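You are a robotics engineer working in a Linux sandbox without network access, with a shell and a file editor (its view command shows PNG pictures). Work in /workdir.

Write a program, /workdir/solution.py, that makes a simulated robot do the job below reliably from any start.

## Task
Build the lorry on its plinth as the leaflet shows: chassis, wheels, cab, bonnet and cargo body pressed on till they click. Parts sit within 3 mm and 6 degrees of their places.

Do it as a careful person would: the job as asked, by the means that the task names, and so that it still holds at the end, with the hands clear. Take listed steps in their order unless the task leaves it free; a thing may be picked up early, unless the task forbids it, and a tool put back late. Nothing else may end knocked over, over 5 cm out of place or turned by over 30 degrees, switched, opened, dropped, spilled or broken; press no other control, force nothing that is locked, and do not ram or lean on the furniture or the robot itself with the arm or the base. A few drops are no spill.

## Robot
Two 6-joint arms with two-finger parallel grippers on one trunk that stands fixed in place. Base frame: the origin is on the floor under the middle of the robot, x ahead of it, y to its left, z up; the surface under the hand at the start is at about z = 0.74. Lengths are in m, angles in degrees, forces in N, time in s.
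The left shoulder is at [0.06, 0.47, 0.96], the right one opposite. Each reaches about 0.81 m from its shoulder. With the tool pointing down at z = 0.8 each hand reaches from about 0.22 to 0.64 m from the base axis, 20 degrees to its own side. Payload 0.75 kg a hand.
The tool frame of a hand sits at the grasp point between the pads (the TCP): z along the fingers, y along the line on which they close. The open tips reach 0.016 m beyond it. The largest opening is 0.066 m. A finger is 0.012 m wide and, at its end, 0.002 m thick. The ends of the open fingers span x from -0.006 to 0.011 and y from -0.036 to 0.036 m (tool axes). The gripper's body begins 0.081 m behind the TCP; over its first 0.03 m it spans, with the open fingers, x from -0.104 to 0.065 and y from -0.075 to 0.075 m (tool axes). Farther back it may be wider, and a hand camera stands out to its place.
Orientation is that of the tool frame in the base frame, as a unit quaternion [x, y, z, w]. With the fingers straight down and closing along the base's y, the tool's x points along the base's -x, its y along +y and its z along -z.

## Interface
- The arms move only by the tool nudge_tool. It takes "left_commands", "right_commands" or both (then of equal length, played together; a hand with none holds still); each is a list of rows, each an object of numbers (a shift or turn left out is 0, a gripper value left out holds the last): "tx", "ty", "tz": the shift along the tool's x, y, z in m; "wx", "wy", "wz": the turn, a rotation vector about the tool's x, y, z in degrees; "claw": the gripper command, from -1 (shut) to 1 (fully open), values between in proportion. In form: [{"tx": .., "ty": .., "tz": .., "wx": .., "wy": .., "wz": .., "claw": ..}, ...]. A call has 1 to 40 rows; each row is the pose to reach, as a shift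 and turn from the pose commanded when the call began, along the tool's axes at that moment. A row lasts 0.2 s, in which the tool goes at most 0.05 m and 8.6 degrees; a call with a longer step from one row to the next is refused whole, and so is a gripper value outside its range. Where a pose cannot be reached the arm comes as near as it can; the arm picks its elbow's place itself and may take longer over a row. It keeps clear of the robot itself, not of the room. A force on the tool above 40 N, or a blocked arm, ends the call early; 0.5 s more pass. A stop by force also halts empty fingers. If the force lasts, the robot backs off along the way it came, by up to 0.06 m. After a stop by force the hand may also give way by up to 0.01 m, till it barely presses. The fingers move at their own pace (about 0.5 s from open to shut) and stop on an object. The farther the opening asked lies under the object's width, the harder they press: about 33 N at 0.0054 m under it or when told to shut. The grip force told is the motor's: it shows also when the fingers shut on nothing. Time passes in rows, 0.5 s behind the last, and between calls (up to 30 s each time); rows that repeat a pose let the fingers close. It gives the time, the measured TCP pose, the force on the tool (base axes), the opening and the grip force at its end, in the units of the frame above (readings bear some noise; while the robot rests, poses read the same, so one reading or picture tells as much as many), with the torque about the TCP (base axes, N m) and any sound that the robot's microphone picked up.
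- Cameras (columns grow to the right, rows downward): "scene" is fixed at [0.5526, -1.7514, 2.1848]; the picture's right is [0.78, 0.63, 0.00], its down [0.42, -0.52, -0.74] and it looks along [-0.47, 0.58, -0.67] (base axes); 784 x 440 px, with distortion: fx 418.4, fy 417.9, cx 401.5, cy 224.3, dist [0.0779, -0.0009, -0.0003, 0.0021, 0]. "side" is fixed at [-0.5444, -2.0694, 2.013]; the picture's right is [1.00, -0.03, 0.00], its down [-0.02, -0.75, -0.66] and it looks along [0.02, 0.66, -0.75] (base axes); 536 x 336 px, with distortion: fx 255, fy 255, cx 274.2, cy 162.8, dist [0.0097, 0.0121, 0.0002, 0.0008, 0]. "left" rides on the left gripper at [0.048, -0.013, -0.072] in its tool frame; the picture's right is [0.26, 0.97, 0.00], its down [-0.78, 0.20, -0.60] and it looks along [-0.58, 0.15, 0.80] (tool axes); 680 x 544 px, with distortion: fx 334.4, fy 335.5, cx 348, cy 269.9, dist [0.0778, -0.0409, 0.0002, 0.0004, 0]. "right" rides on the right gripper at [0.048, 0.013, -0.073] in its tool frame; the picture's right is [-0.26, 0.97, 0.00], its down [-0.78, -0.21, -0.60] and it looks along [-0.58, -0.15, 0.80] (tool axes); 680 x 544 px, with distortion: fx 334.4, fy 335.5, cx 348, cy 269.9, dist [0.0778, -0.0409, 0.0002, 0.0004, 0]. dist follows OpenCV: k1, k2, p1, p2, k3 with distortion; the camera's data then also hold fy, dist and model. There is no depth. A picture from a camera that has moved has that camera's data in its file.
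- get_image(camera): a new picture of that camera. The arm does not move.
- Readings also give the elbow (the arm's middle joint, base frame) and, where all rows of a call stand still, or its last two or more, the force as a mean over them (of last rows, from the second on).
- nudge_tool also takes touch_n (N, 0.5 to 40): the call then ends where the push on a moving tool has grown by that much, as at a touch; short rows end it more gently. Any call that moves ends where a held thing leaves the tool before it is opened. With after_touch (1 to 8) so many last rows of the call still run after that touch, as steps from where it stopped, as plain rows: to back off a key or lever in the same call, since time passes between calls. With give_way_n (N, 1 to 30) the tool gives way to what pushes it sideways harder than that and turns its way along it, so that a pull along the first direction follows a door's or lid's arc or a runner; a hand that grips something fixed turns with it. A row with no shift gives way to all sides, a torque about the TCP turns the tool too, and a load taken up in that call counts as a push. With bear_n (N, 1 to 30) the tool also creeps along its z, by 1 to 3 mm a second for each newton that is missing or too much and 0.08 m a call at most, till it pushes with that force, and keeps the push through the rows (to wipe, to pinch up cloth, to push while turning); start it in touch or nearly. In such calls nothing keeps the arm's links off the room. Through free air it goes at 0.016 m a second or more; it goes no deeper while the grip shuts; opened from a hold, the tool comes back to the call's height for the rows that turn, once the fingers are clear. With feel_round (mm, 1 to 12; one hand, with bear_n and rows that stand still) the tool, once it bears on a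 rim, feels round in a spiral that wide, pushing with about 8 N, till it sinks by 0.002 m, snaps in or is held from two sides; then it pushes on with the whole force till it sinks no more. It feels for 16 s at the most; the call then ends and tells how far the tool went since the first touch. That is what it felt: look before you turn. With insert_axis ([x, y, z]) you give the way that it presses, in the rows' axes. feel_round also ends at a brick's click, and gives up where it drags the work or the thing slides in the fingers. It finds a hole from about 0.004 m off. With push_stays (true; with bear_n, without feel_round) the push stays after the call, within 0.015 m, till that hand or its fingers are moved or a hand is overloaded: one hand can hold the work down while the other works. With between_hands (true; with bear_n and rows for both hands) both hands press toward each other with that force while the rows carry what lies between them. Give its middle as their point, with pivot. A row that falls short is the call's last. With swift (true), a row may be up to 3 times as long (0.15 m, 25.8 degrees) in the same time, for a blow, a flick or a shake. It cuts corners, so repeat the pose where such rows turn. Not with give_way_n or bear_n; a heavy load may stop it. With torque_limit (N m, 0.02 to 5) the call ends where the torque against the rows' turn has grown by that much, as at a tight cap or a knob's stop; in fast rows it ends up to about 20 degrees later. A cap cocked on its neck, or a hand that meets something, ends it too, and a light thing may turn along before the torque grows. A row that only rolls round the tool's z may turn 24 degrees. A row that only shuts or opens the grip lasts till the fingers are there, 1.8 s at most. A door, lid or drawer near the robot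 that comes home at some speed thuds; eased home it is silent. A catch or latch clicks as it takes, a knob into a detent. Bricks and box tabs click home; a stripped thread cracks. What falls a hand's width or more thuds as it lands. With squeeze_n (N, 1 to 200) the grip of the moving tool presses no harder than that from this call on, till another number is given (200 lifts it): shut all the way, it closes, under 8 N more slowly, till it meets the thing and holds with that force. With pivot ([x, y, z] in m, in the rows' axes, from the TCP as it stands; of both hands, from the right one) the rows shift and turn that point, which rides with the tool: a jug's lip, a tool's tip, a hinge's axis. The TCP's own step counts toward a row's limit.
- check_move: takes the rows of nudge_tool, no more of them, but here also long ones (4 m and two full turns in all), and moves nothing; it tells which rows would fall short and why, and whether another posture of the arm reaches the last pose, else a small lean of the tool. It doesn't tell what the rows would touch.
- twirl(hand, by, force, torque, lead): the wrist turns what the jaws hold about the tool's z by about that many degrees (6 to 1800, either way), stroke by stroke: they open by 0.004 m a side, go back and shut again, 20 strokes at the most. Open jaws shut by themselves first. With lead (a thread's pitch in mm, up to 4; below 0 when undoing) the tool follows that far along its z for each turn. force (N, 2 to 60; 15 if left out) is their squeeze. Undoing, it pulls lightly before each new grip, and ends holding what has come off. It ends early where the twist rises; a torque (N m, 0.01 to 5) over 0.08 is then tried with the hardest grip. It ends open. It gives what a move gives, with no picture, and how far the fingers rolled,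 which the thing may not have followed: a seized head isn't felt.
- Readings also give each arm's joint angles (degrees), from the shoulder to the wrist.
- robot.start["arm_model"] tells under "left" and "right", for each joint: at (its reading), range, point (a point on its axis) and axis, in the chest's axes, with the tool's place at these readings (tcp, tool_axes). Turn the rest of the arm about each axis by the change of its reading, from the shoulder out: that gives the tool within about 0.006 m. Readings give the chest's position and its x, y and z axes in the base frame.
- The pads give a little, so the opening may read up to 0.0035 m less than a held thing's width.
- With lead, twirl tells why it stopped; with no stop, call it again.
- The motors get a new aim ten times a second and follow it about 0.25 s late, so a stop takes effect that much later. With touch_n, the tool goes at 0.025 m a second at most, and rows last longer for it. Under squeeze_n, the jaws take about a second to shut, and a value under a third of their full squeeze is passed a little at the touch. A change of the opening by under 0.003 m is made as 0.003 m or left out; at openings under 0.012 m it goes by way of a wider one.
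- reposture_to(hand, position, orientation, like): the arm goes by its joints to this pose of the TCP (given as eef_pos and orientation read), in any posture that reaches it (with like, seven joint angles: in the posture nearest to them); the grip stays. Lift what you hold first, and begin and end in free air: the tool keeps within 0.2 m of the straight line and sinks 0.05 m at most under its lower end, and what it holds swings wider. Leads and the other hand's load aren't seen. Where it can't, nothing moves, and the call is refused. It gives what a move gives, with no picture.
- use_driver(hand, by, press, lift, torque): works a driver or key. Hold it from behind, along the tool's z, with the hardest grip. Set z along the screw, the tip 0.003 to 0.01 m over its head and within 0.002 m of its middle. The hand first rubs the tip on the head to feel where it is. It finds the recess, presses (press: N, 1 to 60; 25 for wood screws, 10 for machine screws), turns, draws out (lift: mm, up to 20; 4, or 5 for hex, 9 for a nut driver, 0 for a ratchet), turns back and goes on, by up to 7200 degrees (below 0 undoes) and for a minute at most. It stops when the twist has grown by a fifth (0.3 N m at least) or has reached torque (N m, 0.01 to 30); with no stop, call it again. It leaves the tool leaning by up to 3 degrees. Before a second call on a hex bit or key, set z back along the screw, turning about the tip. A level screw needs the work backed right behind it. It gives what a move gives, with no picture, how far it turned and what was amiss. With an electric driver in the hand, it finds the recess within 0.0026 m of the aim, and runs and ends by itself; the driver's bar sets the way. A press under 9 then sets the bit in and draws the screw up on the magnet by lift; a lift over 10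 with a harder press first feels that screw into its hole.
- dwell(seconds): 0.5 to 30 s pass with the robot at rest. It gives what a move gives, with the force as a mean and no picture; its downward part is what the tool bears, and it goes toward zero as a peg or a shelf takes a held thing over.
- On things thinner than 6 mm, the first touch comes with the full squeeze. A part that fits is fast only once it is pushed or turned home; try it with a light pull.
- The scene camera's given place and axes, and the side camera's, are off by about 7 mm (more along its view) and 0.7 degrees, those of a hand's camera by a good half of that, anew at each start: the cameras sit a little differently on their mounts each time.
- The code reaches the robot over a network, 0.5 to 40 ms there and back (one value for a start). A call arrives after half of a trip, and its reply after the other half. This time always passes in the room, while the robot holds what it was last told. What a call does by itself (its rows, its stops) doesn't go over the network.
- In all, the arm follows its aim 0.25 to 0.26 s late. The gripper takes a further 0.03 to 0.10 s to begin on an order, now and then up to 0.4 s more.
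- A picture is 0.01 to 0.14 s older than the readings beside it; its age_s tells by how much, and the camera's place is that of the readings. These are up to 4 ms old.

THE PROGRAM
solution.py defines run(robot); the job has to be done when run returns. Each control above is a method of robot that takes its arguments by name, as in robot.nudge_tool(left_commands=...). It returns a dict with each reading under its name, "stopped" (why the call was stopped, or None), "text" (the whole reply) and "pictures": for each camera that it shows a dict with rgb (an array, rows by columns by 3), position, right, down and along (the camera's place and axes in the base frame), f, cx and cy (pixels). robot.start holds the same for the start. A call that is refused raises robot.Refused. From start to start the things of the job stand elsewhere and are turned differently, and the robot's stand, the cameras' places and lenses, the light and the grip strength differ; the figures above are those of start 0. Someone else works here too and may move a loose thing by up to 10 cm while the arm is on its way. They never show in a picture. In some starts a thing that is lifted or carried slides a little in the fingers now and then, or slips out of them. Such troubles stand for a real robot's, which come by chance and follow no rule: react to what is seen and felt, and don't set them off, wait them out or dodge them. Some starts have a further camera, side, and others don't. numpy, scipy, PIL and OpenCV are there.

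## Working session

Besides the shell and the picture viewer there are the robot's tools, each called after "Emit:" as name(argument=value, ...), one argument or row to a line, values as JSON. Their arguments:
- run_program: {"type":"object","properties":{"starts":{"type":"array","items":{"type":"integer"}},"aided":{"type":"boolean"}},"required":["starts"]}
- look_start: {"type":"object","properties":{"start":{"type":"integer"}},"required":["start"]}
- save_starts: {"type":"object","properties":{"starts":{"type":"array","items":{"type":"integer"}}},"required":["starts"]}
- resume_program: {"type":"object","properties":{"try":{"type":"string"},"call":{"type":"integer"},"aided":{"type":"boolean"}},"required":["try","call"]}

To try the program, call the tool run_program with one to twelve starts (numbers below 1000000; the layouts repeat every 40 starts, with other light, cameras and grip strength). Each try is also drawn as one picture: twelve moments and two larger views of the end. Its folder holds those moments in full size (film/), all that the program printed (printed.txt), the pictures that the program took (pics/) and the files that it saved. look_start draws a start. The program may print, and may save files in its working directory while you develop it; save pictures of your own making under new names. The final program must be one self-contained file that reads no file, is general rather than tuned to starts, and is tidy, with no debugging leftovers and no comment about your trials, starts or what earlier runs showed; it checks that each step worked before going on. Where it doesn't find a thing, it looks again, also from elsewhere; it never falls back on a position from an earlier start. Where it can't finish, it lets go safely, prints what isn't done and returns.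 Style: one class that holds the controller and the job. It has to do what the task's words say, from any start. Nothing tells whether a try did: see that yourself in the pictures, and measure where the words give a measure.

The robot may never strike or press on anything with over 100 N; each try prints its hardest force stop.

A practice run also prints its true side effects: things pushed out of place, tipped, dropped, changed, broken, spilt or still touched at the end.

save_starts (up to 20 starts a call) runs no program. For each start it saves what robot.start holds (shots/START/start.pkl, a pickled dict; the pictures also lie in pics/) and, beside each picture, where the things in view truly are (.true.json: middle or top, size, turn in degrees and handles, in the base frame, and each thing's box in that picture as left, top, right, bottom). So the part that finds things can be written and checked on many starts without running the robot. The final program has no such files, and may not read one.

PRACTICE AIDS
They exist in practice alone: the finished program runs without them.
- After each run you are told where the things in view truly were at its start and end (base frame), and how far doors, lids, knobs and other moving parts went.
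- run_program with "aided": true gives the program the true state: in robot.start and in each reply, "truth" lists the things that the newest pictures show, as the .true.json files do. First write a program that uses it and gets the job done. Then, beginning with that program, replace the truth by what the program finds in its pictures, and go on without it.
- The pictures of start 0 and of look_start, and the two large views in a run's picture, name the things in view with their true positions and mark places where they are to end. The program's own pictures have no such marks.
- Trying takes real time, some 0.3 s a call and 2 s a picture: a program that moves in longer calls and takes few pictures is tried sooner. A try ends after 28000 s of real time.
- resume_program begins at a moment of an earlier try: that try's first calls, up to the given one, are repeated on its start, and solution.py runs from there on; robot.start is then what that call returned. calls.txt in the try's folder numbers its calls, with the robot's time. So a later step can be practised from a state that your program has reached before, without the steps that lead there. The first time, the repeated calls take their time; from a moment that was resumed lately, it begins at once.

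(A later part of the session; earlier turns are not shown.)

```bash
cd /workdir && cat src/i_job.py | head -420
```

```text
    # ------------------------------------------------------------ pressing and sliding

    def touch(self, arm, T, normal, opening=0.0):
        """Brings the fingertips to just before a surface, where T would touch it."""
        self.open_freely(arm, opening)
        self.travel(arm, self.joints(arm, pose(normal * 0.006 + Z * LIFT) @ T))
        before = self.where(self.plinth)
        self.observe([arm], WIDE_FIT)
        T = self.where(self.plinth) @ inverse(before) @ T
        self.settle(arm, pose(normal * 0.005) @ T, 0.001)
        self.observe([arm])
        self.settle(arm, pose(normal * 0.001) @ T, 0.001)

    def withdraw(self, arm, normal):
        self.relax(arm)
        self.follow(arm, self.line(arm, pose(normal * 0.005) @ self.tool(arm)), 0.3, learn=False)
        self.back_off(arm)

    def best_poke(self, arms, points, normal):
        """The handiest arm and pose to press on one of some (point, cost) pairs; None if there is none."""
        options = [(cost + extra, arm, T) for arm in arms for point, extra in points
                   for cost, T in [self.fingertip_pose(arm, point, normal)] if np.isfinite(cost)]
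        return min(options, key=lambda option: option[0])[1:] if options else None

    def poke(self, arms, points, normal, forces):
        """Presses with the fingertips on one of some (point, cost) pairs; returns the arm, still pressing."""
        for arm in arms:
            if len(arms) > 1 or arm.adrift:
                self.park(arm)
        arm, T = self.best_poke(arms, points, normal) or self.fail('no way to press')
        self.touch(arm, T, normal)
        self.push(arm, -normal, TIP_CORNERS.mean(0), forces)
        return arm

    def bracing(self, index):
        """Where the chassis, or else the plinth, can be held down so that a wheel's push shifts neither."""
        wheel = np.array(STEPS[index][1]) / 1000
        spots = [(apply(self.where(self.parts[0]), (x, 0, 0.024)), x, 0) for x in (-0.118, -0.065, 0.028, 0.08, 0.104)]
        spots += [(apply(self.plinth.T, (x, -0.058 * np.sign(wheel[1]), 0.0117)), x, 2.5)
                  for x in (-0.14, -0.055, -0.025, 0.005, 0.04, 0.135)]
        return [(point, cost + 12 * abs(x - wheel[0])) for point, x, cost in spots]

    def riders(self, slab):
        """A slab with all that stands on it."""
        loose = [part for part in self.parts if part.found and part.parent is None]
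        return [slab] + [part for part in self.parts if self.rides(part, slab)] + [
            part for part in loose if (np.abs(apply(inverse(slab.T), self.middle(part))[:2]) < slab.form.high[:2]).all()]

    def slides_freely(self, slab, goal):
        rim = slab.form.points[(slab.form.solid == 0) & (slab.form.points[:, 2] < 0.001) & (slab.form.lottery < 0.2)]
        way = np.array([slab.T @ step(gap(slab.T, goal) * share) for share in np.linspace(0, 1, 6)])
        gaps = clearance([self.platform] + self.items(self.riders(slab)), way, rim + Z * 0.005, 0.0, 0.013)
        return gaps.min() > gaps[0] - 0.003

    def slide(self, slab, goal, hands):
        """Slides a slab to a pose with hands that hold or touch it: (arm, tool pose in its axes, steady force) each."""
        start, motion, riders = slab.T, gap(slab.T, goal), self.riders(slab)
        shares = np.linspace(0, 1, int(np.linalg.norm(motion[:3]) / 0.005) + 4)
        way = start @ np.array([step(motion * share) for share in shares])
        drag = unit(goal[:3, 3] - start[:3, 3]) * DRAGS[slab is self.plinth] / len(hands)
        slab.sure, slab.slid = False, True
        try:
            for poses, press, pull in ((way[:1], 0.5, 0), (way[:1], 1, 0.5), (way[1:], 1, 1), (way[-1:], 0.5, 0.3)):
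                self.drive([(arm, self.track(arm, self.joints(arm, poses @ hold), 9, force * press + drag * pull)[0])
                            for arm, hold, force in hands])
        finally:
            moved = np.mean([gap(start, self.tool(arm) @ inverse(hold)) for arm, hold, _ in hands], 0)
            for body in riders:
                if body.parent is None:
                    body.T = start @ step(moved * [1, 1, 0, 0, 0, 1]) @ inverse(start) @ body.T
            self.note('slid', gap(goal, slab.T))

    def shove(self, mat, goal):
        """Slides a mat to a pose, held by its edges between the fingertips of both hands."""
        self.make_way(None)
        riders, half, best = self.riders(mat), mat.form.highs[0], (np.inf, None)
        normals = [mat.T[:3, 1] * arm.side for arm in self.arms]
        for x in (0, 0.03, -0.03, -0.06, 0.06, -0.1, -0.14):
            if x * x / half[1] < best[0] - 2.5:
                costs, tools = zip(*[self.fingertip_pose(
                    arm, apply(mat.T, (x, half[1] * arm.side, half[2] * 0.58)), normal, riders, goal @ inverse(mat.T))
                    for arm, normal in zip(self.arms, normals)])
                best = min(best, (sum(costs) + x * x / half[1], tools), key=lambda option: option[0])
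        holds = [inverse(mat.T) @ T for T in best[1] or self.fail('no way to take hold of the ' + mat.kind)]
        for arm, hold, normal in zip(self.arms, holds, normals):
            self.touch(arm, mat.T @ hold, normal)
        self.slide(mat, goal, [(arm, hold, -normal * SQUEEZE) for arm, hold, normal in zip(self.arms, holds, normals)])
        for arm, normal in zip(self.arms, normals):
            self.withdraw(arm, normal)
        self.make_way(None)
        self.find_slab(mat, riders)

    def tow(self, goal):
        """Drags the plinth to a pose by the middle of its chassis, bearing down a little lest that spring off."""
        plinth, chassis, ends = self.plinth, self.parts[0], []
        for plinth.T in (goal, plinth.T):
            ends.append(self.both_ratings(chassis, self.where(chassis), Z * LIFT, PICK_PLAY))
        grasp = self.best_grasp(chassis, *ends)
        arm = grasp.arm if np.isfinite(grasp.cost) else self.fail('no way to tow the plinth')
        self.note(f'tow {arm.name} {grasp.cost:.1f}', gap(plinth.T, goal))
        self.make_way(arm)
        self.shake(plinth, *SLIDE / 5)
        self.clasp(chassis, grasp)
        try:
            self.slide(plinth, goal, [(arm, inverse(plinth.T) @ self.tool(arm), -Z * BEARING)])
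            self.relax(arm, -Z * BEARING / 2)
        finally:
            self.release(arm, chassis)
        self.find_slab(plinth)
        self.note('found', gap(goal, plinth.T))
        self.press_again()

    def push_back(self):
        """Pushes the plinth toward where it came from, with the open fingertips against the lorry's bumper."""
        plinth, motion = self.plinth, gap(self.plinth.T, self.plinth.home)
        veer = np.clip(motion[5], -motion[0], motion[0])
        aside = np.clip(motion[1], *motion[0] * (veer / 2 + np.array([-SIDEWAYS, SIDEWAYS])))
        goal, normal = plinth.T @ step(np.array([motion[0], aside, 0, 0, 0, veer])), -plinth.T[:3, 0]
        tools = np.array([self.where(self.parts[0]) @ pose(BUMPER, turn(Y, -lean) @ turn(X, 180)) @ pose(-FINGER_EDGE)
                          for lean in (4, 9, 14)])
        costs = np.array([np.maximum(*[self.awkwardness(arm, T @ tools, Z * LIFT) for T in (np.eye(4), goal @ inverse(plinth.T))])
                          - 300 * self.room(arm, self.joints(arm, pose(normal * 0.006) @ tools), PUSHING_WIDTH, self.obstacles())
                          for arm in self.arms])
        a, k = np.unravel_index(costs.argmin(), costs.shape)
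        arm, hold = self.arms[a] if np.isfinite(costs[a, k]) else self.fail('no way to push'), inverse(plinth.T) @ tools[k]
        self.note(f'push back {arm.name} {np.round(costs, 1).tolist()}', gap(plinth.T, goal))
        self.make_way(arm)
        self.touch(arm, plinth.T @ hold, normal, PUSHING_WIDTH)
        self.slide(plinth, goal, [(arm, hold, -Z * 2)])
        self.withdraw(arm, normal)
        self.find_slab(plinth)
        self.note('found', gap(goal, plinth.T))

    def find_slab(self, slab, riders=()):
        """Finds the plinth or a mat again after it has moved, and takes the loose things on it along."""
        arm, start, loose = self.free_arm(slab.T[:3, 3]), slab.T, [body for body in riders[1:] if body.parent is None]
        for body in loose:
            body.hidden = True
        slab.sure = False
        for along, turned in SPOT_VIEWS:
            if not self.face(arm, slab.T[:3, 3], sights_along(np.array(along) * [1, arm.side, 1], 0.36), turned):
                continue
            if slab.sure:
                self.observe([arm], WIDE_FIT)
                break
            self.doubt(slab, (15, 15, 0.1), (0.02, 0.02, 5))
            views = self.observe([arm], WIDEST_FIT)
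            if slab.score < GOOD_FIT:
                slab.T = self.match_slab(views[0], slab, PAINTS[slab.form.paints[0]], start[:3, 3], 0.12)
                self.doubt(slab, (15, 15, 0.1), (0.02, 0.02, 5))
                self.observe([arm], WIDEST_FIT, [slab])
            slab.sure = slab.score > GOOD_FIT - 0.05
        for body in loose:
            body.T, body.hidden = slab.T @ inverse(start) @ body.T, False
            self.doubt(body, (2, 2, 1), (1, 1, 3))
        self.park(arm)

    # ------------------------------------------------------------ handling parts

    def carrier(self, index):
        return self.parts[CARRIERS[index]] if index else self.plinth

    def place(self, index):
        """Where a part belongs, reckoned from the body that carries it."""
        nominal = [pose(np.array(place) / 1000, turn(X, angle)) for _, place, angle, _ in STEPS] + [np.eye(4)]
        return self.where(self.carrier(index)) @ inverse(nominal[CARRIERS[index]]) @ nominal[index]

    def misfit(self, index):
        """How far a part is from its place: sideways, in height and in degrees."""
        body = self.parts[index]
        place, middle = self.place(index), pose(centre(body.form))
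        errors = np.array([gap(place @ twin @ middle, self.where(body) @ middle) for twin in body.form.grasps.twins])
        errors[:, 5] *= body.kind not in ROUND
        error = errors[np.linalg.norm(errors[:, 3:], axis=1).argmin()]
        return np.linalg.norm(error[:2]), error[2], np.degrees(np.linalg.norm(error[3:]))

    def widest(self, arm, body, T, width, play):
        """The widest opening, up to some play, with which the fingers clear all but a part on their way to T."""
        q, others = self.joints(arm, T @ pose(np.outer([0, 0.012, 0.025, HOVER], -Z))), self.limbs(self.other(arm))
        for share in (1, 0.7, 0.5, 0.35, 0.2):
            opening = opening_for(width, play * share)
            if self.room(arm, q, opening, self.obstacles([body] * (share < 0.6)) + others).min() > 0.001 + 0.001 * share:
                break
        return opening

    def make_way(self, worker):
        """Parks the arms, but for the one that is about to work."""
        for arm in self.arms:
            if arm is not worker or arm.adrift:
                self.park(arm)

    def clasp(self, body, grasp):
        """Closes a hand on a part that lies somewhere, is fitted or is held out by the other hand."""
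        arm, body.T, giver = grasp.arm, body.T @ grasp.start, self.other(grasp.arm)
        sink = Z * 0.001 * (np.ptp(np.vstack(body.form.corners) @ body.T[2, :3]) < 0.008 and not giver.held)

        def target(back):
            return pose(-sink) @ self.where(body) @ grasp.tool @ pose(-Z * back)

        self.open_freely(arm, self.widest(arm, body, pose(sink) @ target(0), grasp.width, 0.012))
        self.travel(arm, self.joints(arm, target(HOVER)))
        if giver.held:
            self.fade(arm, 60)
            self.observe([giver, arm], WIDEST_FIT)
        elif not body.fitted:
            self.doubt(body, (3, 3, 1), (2, 2, 4))
        for back, schedule, least in ((0.02, WIDE_FIT, 0.27), (0, FINE_FIT, 0.24), (0, FINE_FIT, 0.12)):
            expected, body.score = self.middle(body), 0.35
            self.observe([arm] + [giver] * bool(giver.held), schedule)
            if body.score < least or np.linalg.norm(self.middle(body) - expected) > 0.012:
                body.found = body.sure = bool(giver.held) or body.fitted
                self.plinth.sure &= not body.fitted
                self.fail('the ' + body.kind + ' is not where it was')
            self.settle(arm, target(back), 0.0015)
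        self.open_to(arm, 0)
        if abs(arm.width - grasp.width + 0.0012) > min(0.004, 0.55 * grasp.width):
            body.sure = False
            self.open_to(arm, opening_for(grasp.width, 0.004))
            self.fail('the fingers missed the ' + body.kind)
        arm.grip = grasp.width

    def seize(self, body, grasp):
        self.clasp(body, grasp)
        self.attach(body, grasp.arm)
        body.T = inverse(grasp.tool @ inverse(step(gap(inverse(body.T), grasp.tool) * [1, 0, 1, 0, 1, 0])))

    def release(self, arm, body):
        self.open_to(arm, self.widest(arm, body, self.tool(arm), arm.grip, 0.006))
        self.follow(arm, self.line(arm, self.tool(arm) @ pose(-Z * HOVER)), 0.4)

    def hand_over(self, body, grasp):
        """Passes a part to the other hand, which takes it by the given grasp."""
        giver = self.other(grasp.arm)
        cost, T = self.meeting(body, giver, inverse(body.T), grasp.start @ grasp.tool)
        self.travel(giver, self.joints(giver, T) if np.isfinite(cost) else self.fail('the hands cannot meet'))
        self.inspect([giver])
        second = (grasp.start @ grasp.tool)[None]
        if np.isinf(self.crowding(inverse(body.T), giver.grip - 0.002, second, np.array([grasp.width - 0.002]))):
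            self.fail('the ' + body.kind + ' sits badly in the fingers')
        self.seize(body, grasp)
        self.doubt(body, (1, 0.2, 1), 2)
        self.release(giver, body)
        self.inspect([grasp.arm, giver])
        self.park(giver)

    def holding(self, arm):
        return arm.width > max(arm.grip - 0.006, 0.3 * arm.grip)

    def inspect(self, eyes, share=1.0):
        """Looks how the part sits in the first of some hands after it may have slipped, and where the plinth is."""
        arm, body = eyes[0], eyes[0].held
        if not self.holding(arm):
            raise RuntimeError('the ' + body.kind + ' has slipped out')
        self.shake(body, *SLIP * share / 4)
        self.shake(self.plinth, *SLIDE * share / 10)
        self.fade(arm, 10 * share)
        self.observe(eyes, WIDE_FIT, [body, self.plinth])

    def check_grip(self, arm, poses):
        """Makes sure that the hand can take these poses."""
        q = self.joints(arm, np.array(poses))
        if joint_room(q).min() < -3 or self.room(arm, q, arm.width, self.obstacles([arm.held])).min() < -0.0025:
            raise RuntimeError('the ' + arm.held.kind + ' sits badly in the fingers')

    def let_go(self, eyes, parent):
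        body = eyes[0].held
        self.attach(body, parent)
        self.release(eyes[0], body)
        self.doubt(body, 1.5, 2)
        self.observe(eyes, FINE_FIT, [body])

    def set_down(self, arm, stop):
        body = arm.held

        def target(level):
            return pose(Z * level) @ stop @ inverse(body.T)

        self.travel(arm, self.joints(arm, target(0.015)))
        self.inspect([arm])
        self.check_grip(arm, [target(0)])
        self.settle(arm, target(0.004), 0.0015)
        self.creep(arm, target(0), apply(body.T, centre(body.form)), -Z, 0)
        self.let_go([arm], None)
        body.sure = body.score > 0.4

    def set_aside(self, arm):
        """Puts the held part on the table, as nearly on one of its sides as the present grasp allows."""
        body, form = arm.held, arm.held.form
        turns = self.pokes @ body.T[:3, :3]
        ups = np.array([R[2] @ twin[:3, :3] for R, _ in form.rests for twin in form.grasps.twins])
        heights = -(turns[:, 2] @ (np.vstack(form.corners) - centre(form)).T).min(1)
        stops = [pose(spot + np.outer(heights, Z), turns) @ pose(-centre(form)) for spot in self.free_spots(body)]
        stops = np.concatenate(stops or [body.home[None]])
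        costs = self.awkwardness(arm, stops @ inverse(body.T), Z * LIFT) - 60 * (stops[:, 2, :3] @ ups.T).max(1) - stops[:, 2, 2]
        order = np.argsort(costs)[:min(np.isfinite(costs).sum(), 400)]
        stops = stops[order] if len(order) else self.fail('no place to put the ' + body.kind)
        gaps = [self.room(arm, self.joints(arm, stops @ inverse(body.T) @ pose(-Z * back)), opening_for(arm.grip, 0.002),
                          self.obstacles([body])) for back in (0, 0.02, HOVER)]
        self.set_down(arm, stops[np.minimum(np.min(gaps, 0), 0.001).argmax()])

    # ------------------------------------------------------------ the job

    def aim(self, index, arm, twin, level, rearward=0.0):
        """The tool's pose with the held part so far above and behind its place."""
        return self.place(index) @ pose(Z * level + X * rearward) @ twin @ inverse(arm.held.T)

    def height(self, index):
        return apply(inverse(self.place(index)), self.where(self.parts[index])[:3, 3])[2]

    def hover(self, index, arm, twin):
        """Brings the held part over its place, wherever the plinth now is; returns the arms that watch it."""
        for _ in range(2):
            tool = self.aim(index, arm, twin, STEPS[index][3] / 1000 + 0.015)
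            hovers = self.joints(arm, pose(np.outer([0, 0.01, 0.025, 0.045, 0.06], Z)) @ tool)
            gaps = self.room(arm, hovers, arm.width, self.obstacles([arm.held]), 0.006, arm.held)
            self.travel(arm, hovers[np.argmax(gaps - (joint_room(hovers) < -2))])
            self.inspect([arm])
            eyes = self.watch(arm, self.carrier(index), self.aim(index, arm, twin, 0))
            self.inspect(eyes, 0.5)
            if self.plinth.score > 0.35:
                return eyes
            self.find_slab(self.plinth)
        self.fail('the plinth is not where it was')

    def line_up(self, index, eyes, twin, level, rearward):
        arm = eyes[0]
        self.check_grip(arm, [self.aim(index, arm, twin, level * share) for share in (0, 0.5, 1)])
        self.settle(arm, self.aim(index, arm, twin, level + 0.004, rearward), 0.001)
        self.observe(eyes)
        self.note('before', gap(self.place(index) @ twin, self.where(arm.held)))
        self.settle(arm, self.aim(index, arm, twin, level + 0.004, rearward), 0.0015)

    def lower(self, index, eyes, twin):
        """Takes the held part down any passage and then onto its pegs or into its slot, or till it clicks."""
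        arm, body, snaps = eyes[0], self.parts[index], self.snaps
        depth, slack = STEPS[index][3] / 1000, 0.002 * (index in CLICKS)
        end, rearward, pegs = np.array(PASSAGES.get(index, (0, 0, STEPS[index][3]))) / 1000
        stages = [(depth, end, rearward, (0.006,) * 3), (pegs, slack, 0, (0.0025, 0.0035, max(pegs - slack - 0.003, 0.0035)))]
        self.line_up(index, eyes, twin, depth, rearward)
        for top, level, shift, tolerances in stages[not end:]:
            for tolerance in tolerances:
                up = self.place(index)[:3, 2]
                self.creep(arm, self.aim(index, arm, twin, level, shift), body.T[:3, 3], -up, top - level)
                self.inspect(eyes, 0.5)
                self.note('crept', gap(self.place(index) @ twin, self.where(body)))
                body.clicked = index in CLICKS and self.snaps > snaps
                if body.clicked:
                    return
                if self.height(index) < level + tolerance:
                    break
                self.follow(arm, self.line(arm, pose(up * (top + 0.007 - self.height(index))) @ self.tool(arm)), 0.2, learn=False)
                self.inspect(eyes)
                self.line_up(index, eyes, twin, top, shift)
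            else:
                self.fail('the ' + body.kind + ' does not go down')
        if slack and self.misfit(index)[2] > 4:
            self.follow(arm, self.line(arm, self.aim(index, arm, twin, self.height(index))), 0.2, learn=False)

    def press_home(self, index, eyes=()):
        """Presses a part on till it clicks: in the grip of the first of some hands, or else with a fingertip."""
        body, up = self.parts[index], self.place(index)[:3, 2]
        arms, helper = self.arms, None
        if body.kind == 'wheel':
            arms = eyes[:1] or [self.left if up[1] > 0 else self.right]
            eyes, helper = eyes[:1], self.other(arms[0])
            if not eyes:
                self.park(arms[0])
            self.poke([helper], self.bracing(index), Z, BRACE_FORCES)
        snaps = self.snaps
        if eyes:
            self.push(eyes[0], -up, body.T[:3, 3], CLICK_FORCES[:-2])
            self.relax(eyes[0], -up * 4)
            self.inspect(eyes)
            self.let_go(eyes, self.carrier(index))
        else:
            points = [(apply(self.where(body), (x / 1000, 0, z / 1000)), 2 * k) for k, (x, z) in enumerate(CLICKS[index])]
            arm = self.poke(arms, points, up, CLICK_FORCES)
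            self.withdraw(arm, up)
            self.shake(body, 1, 1)
            self.shake(self.plinth, *SLIDE / 5)
            self.observe([arm], WIDE_FIT, [self.plinth])
        body.clicked |= self.snaps > snaps
        if helper:
            self.withdraw(helper, Z)
            self.park(helper)

    def press_again(self):
        """Presses clicked parts on again while one is known to have sprung off, from the fingers' place then outward."""
        def distance(index):
            return cKDTree(apply(self.where(self.parts[index]), self.parts[index].form.points)).query(self.sprung)[0].min()

        def all_home():
            return self.snaps - self.pops >= len(clicked)

        clicked = [index for index in CLICKS if self.parts[index].clicked]
        for index in [] if all_home() else sorted(clicked, key=distance):
            if not all_home():
                self.note(f'again {index}')
            self.persist(lambda: self.press_home(index), all_home, 1)
        self.undone += [] if all_home() else ['pressing home a part that sprang off']
        self.pops = self.snaps - len(clicked)

    def insert(self, index, grasp):
        arm, body = grasp.arm, self.parts[index]
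        eyes = self.hover(index, arm, grasp.end)
        self.lower(index, eyes, grasp.end)
        central = index in CLICKS and not body.clicked and np.linalg.norm(apply(inverse(body.T), PINCH_POINT)[:2]) < 0.012
        if central and (body.kind != 'wheel' or self.best_poke([self.other(arm)], self.bracing(index), Z)):
            self.press_home(index, eyes)
        else:
            self.let_go(eyes, self.carrier(index))

    def seated(self, index, slack=0.0):
        aside, height, angle = self.misfit(index)
        return self.parts[index].score > 0.25 and aside < 0.0022 and abs(height) < 0.002 + slack and angle < 4.5

    def confirm(self, index):
        """Checks a part that was let go at its place, from more sides if it looks wrong, and gets its click."""
        body, slack = self.parts[index], 0.004 * (index in CLICKS)
```

```bash
cd /workdir && sed -n 420,600p src/i_job.py
```

```text
        body, slack = self.parts[index], 0.004 * (index in CLICKS)
        for attempt in range(3):
            self.press_again()
            if not body.clicked and not self.seated(index, slack):
                if self.plinth.score < GOOD_FIT:
                    self.find_slab(self.plinth)
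                self.doubt(body, 3, 5)
                self.look_round(self.middle(body), 0.2)
            if attempt == 2 or not slack or body.clicked or not self.seated(index, slack):
                break
            self.press_home(index)
        self.note(f'result {np.round(np.array(self.misfit(index)) * [1e3, 1e3, 1], 1)} score {body.score:.2f} click {body.clicked}')
        if not body.clicked and not self.seated(index, -slack / 4):
            body.found = body.sure = body.score > 0.35
            body.refused = body.found
            self.fail('the ' + body.kind + ' is not seated')
        body.T, body.fitted = inverse(self.where(body.parent)) @ self.place(index), True
        self.doubt(body, 0.4, (0.6, 0.6, 1))

    def station(self, index):
        """Where to tow the plinth before a step, so that it is in reach but well on the table; None if it may stay."""
        def stretch(T):
            return np.linalg.norm(apply(T, X * 0.085)[:2] - [0.06, 0.47])

        here, home, (limit, overhang) = self.plinth.T, self.plinth.home, TOWS.get(index, (0, 0))
        if index not in TOWS or stretch(here) < limit and here[0, 3] > NEAREST_STATION - 0.01:
            return None
        x = max(self.table[1][0, 3] - overhang, NEAREST_STATION)
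        stations = [pose((x, home[1, 3] + aside, TABLE), turn(Z, yaw)) for aside in np.arange(-3, 9) * 0.005 for yaw in (-4, 0, 4)
                    if np.hypot(max(x - home[0, 3], 0), abs(aside) - SIDEWAYS * max(home[0, 3] - x, 0)) < 0.028]
        stations.sort(key=lambda T: max(stretch(T), limit - 0.015) + 0.1 * abs(T[1, 3] - home[1, 3]) + 0.05 * abs(T[1, 0]))
        station = next((T for T in stations if self.slides_freely(self.plinth, T)), here)
        return station if np.linalg.norm(apply(station, X * 0.085) - apply(here, X * 0.085)) > 0.008 else None

    def draw_mat(self, parts):
        """Draws the right mat nearer if one of these parts lies on it out of reach; tells whether it did."""
        mat = self.mats[1]

        def reach(body, shift):
            grasps = body.form.grasps
            tools = pose(shift) @ body.T @ grasps.twins @ grasps.tools[:, None]
            return min((self.awkwardness(arm, tools, Z * LIFT).min(1) + grasps.costs).min() for arm in self.arms)

        parts = [body for body in self.riders(mat)[1:] if any(body is part for part in parts)]
        for shift in np.outer([0, 0.04, 0.06, 0.08], -X):
            parts = [body for body in parts if reach(body, shift) > AWKWARD - 1]
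            if not parts:
                break
        goal = pose(shift) @ mat.T
        if shift.any() and goal[0, 3] > mat.home[0, 3] - 0.1 and self.slides_freely(mat, goal):
            self.shove(mat, goal)
            return True
        return False

    def dislodge(self, body):
        """Pushes a part that no hand can grasp to where it lies more freely."""
        T, middle, options = self.where(body), self.middle(body), []
        points, others = apply(T, body.form.points[body.form.lottery < 0.25]), self.obstacles([body])
        middle[2] = min(middle[2], points[:, 2].min() + 0.008)
        for way in about(Z, np.arange(0, 360, 30)) @ X:
            point = middle + way * (cast([(body.form, T)], middle - way * 0.2, way[None]).t[0] - 0.2)
            gaps = clearance(others, pose(np.outer(np.arange(7), way) / 100 + Z * 0.004), points, 0.0, 0.002)
            for count in (3, 6):
                shift = pose(way * count / 100)
                goal = apply(shift, middle)
                if np.isfinite(point).all() and gaps[:count + 1].min() > gaps[0] - 0.002 and goal[0] > self.table[1][0, 3] - 0.17:
                    costs = [rating.costs.min() for rating in self.both_ratings(body, shift @ T, Z * LIFT, PICK_PLAY)]
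                    options.append((min(*costs, 10 + 20 * np.hypot(goal[0] - 0.35, abs(goal[1]) - 0.3)), point, way, shift))
        for _, point, way, shift in sorted(options, key=lambda option: option[0]):
            for arm in self.arms[::1 if point[1] > 0 else -1]:
                cost, tool = self.fingertip_pose(arm, point, -way, [body], shift)
                if np.isfinite(cost):
                    self.make_way(arm)
                    self.touch(arm, tool, -way)
                    body.T, body.found, body.sure = shift @ body.T, False, False
                    self.follow(arm, self.line(arm, shift @ self.tool(arm)), 0.2, learn=False)
                    return self.withdraw(arm, -way)
        self.fail('no way to grasp the ' + body.kind)

    def fit(self, index):
        """One go at a step: it ends with the part fitted, or lying better for the next go."""
        body = self.parts[index]
        if not self.plinth.sure:
            self.find_slab(self.plinth)
        for mat in self.mats:
            if mat.seen > 200 and mat.score < 0.2:
                self.find_slab(mat, self.riders(mat))
        if not body.sure:
            self.locate(body)
        if self.seated(index, 0.004 * (index in CLICKS)) and not body.refused:
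            self.attach(body, self.carrier(index))
            return self.confirm(index)
        goal = self.place(index)
        out = goal[:3, 2] * (STEPS[index][3] / 1000 + 0.015)
        aside, height, _ = self.misfit(index)
        lift = out if aside < 0.008 and abs(height) < np.linalg.norm(out) else Z * LIFT
        starts, ends = self.both_ratings(body, self.where(body), lift, PICK_PLAY), self.both_ratings(body, goal, out, DROP_PLAY)
        grasp = self.plan(body, starts, ends)
        self.note(f'plan {grasp.arm.name} {grasp.cost:.1f} regrasp {grasp.stop is not None} hands {bool(grasp.onward) + bool(grasp.onward and grasp.onward.onward)}', gap(np.eye(4), grasp.tool))
        if not np.isfinite(grasp.cost):
            body.sure = False
            if all(np.isinf(rating.costs).all() for rating in ends):
                self.fail('the place of the ' + body.kind + ' is out of reach')
            return self.draw_mat([body]) or self.dislodge(body)
        self.make_way(grasp.arm)
        alike = np.linalg.norm(body.form.grasps.tools - grasp.tool, axis=(1, 2)) < 0.45
        body.shunned, body.clicked, body.refused = body.shunned + 0.7 * alike, False, False
        self.seize(body, grasp)
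        self.follow(grasp.arm, self.line(grasp.arm, pose(lift) @ self.tool(grasp.arm)), 0.4)
        while grasp.onward:
            grasp = grasp.onward
            self.hand_over(body, grasp)
        if grasp.stop is not None:
            return self.set_down(grasp.arm, grasp.stop @ grasp.end)
        self.insert(index, grasp)
        self.confirm(index)

    def recover(self):
        """After a setback: frees the hands, puts down what they hold and takes them out of the way."""
        for arm in self.arms:
            if arm.held and not self.holding(arm):
                arm.held.found = arm.held.sure = False
                self.attach(arm.held, None)
            if np.abs(arm.q - PARK).max() > 4:
                with suppress(RuntimeError):
                    self.relax(arm)
                    self.back_off(arm)
        for arm in sorted(self.arms, key=lambda arm: bool(arm.held)):
            self.park(arm)
            if arm.held:
                self.set_aside(arm)
                self.park(arm)

    def attempt(self, action):
        """Tells whether an action went without a setback."""
        try:
            action()
        except (RuntimeError, ValueError, self.robot.Refused) as setback:
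            self.setback(setback)
            return False
        return True

    def persist(self, action, done, goes):
        """Repeats an action, recovering from its setbacks, until it is done or the goes are used up."""
        for _ in range(goes):
            if done() or not (self.attempt(action) or any(self.attempt(self.recover) for _ in range(3))):
                break
        return done()

    @staticmethod
    def at_home(slab, within=0.03):
        return np.linalg.norm(gap(slab.home, slab.T)[:3]) < within

    def assemble(self):
        """Goes through the leaflet's steps for as long as they work."""
        self.persist(lambda: self.draw_mat(self.parts), lambda: False, 1)
        for index, body in enumerate(self.parts):
            if self.skips(index):
                continue
            self.tag = f'{index} {body.kind}'
            self.persist(lambda: self.tow(self.station(index)), lambda: self.station(index) is None, 2)
            if not self.persist(lambda: self.fit(index), lambda: body.fitted, 8):
                break
        self.tag = 'end'

    def build(self):
        """The whole job; prints what is left undone."""
        if not self.persist(self.survey, lambda: self.plinth and self.plinth.home is not None, 2):
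            return print('Not done: the plinth and the parts were not found.')
        self.assemble()
        self.undone += [f'step {index + 1} ({body.kind})' for index, body in enumerate(self.parts) if not body.fitted]
        mat = self.mats[1]
        for slab, action in ((self.plinth, self.push_back), (mat, lambda: self.shove(mat, mat.home))):
            if slab.slid:
                self.persist(action, lambda: self.at_home(slab) or gap(slab.T, slab.home)[0] < 0.012, 3)
                self.undone += [] if self.at_home(slab, 0.048) else ['putting back the ' + slab.kind]
        self.press_again()
        self.persist(self.recover, lambda: False, 1)
        print('Not done: ' + ', '.join(self.undone) if self.undone else 'The lorry is built.')
```

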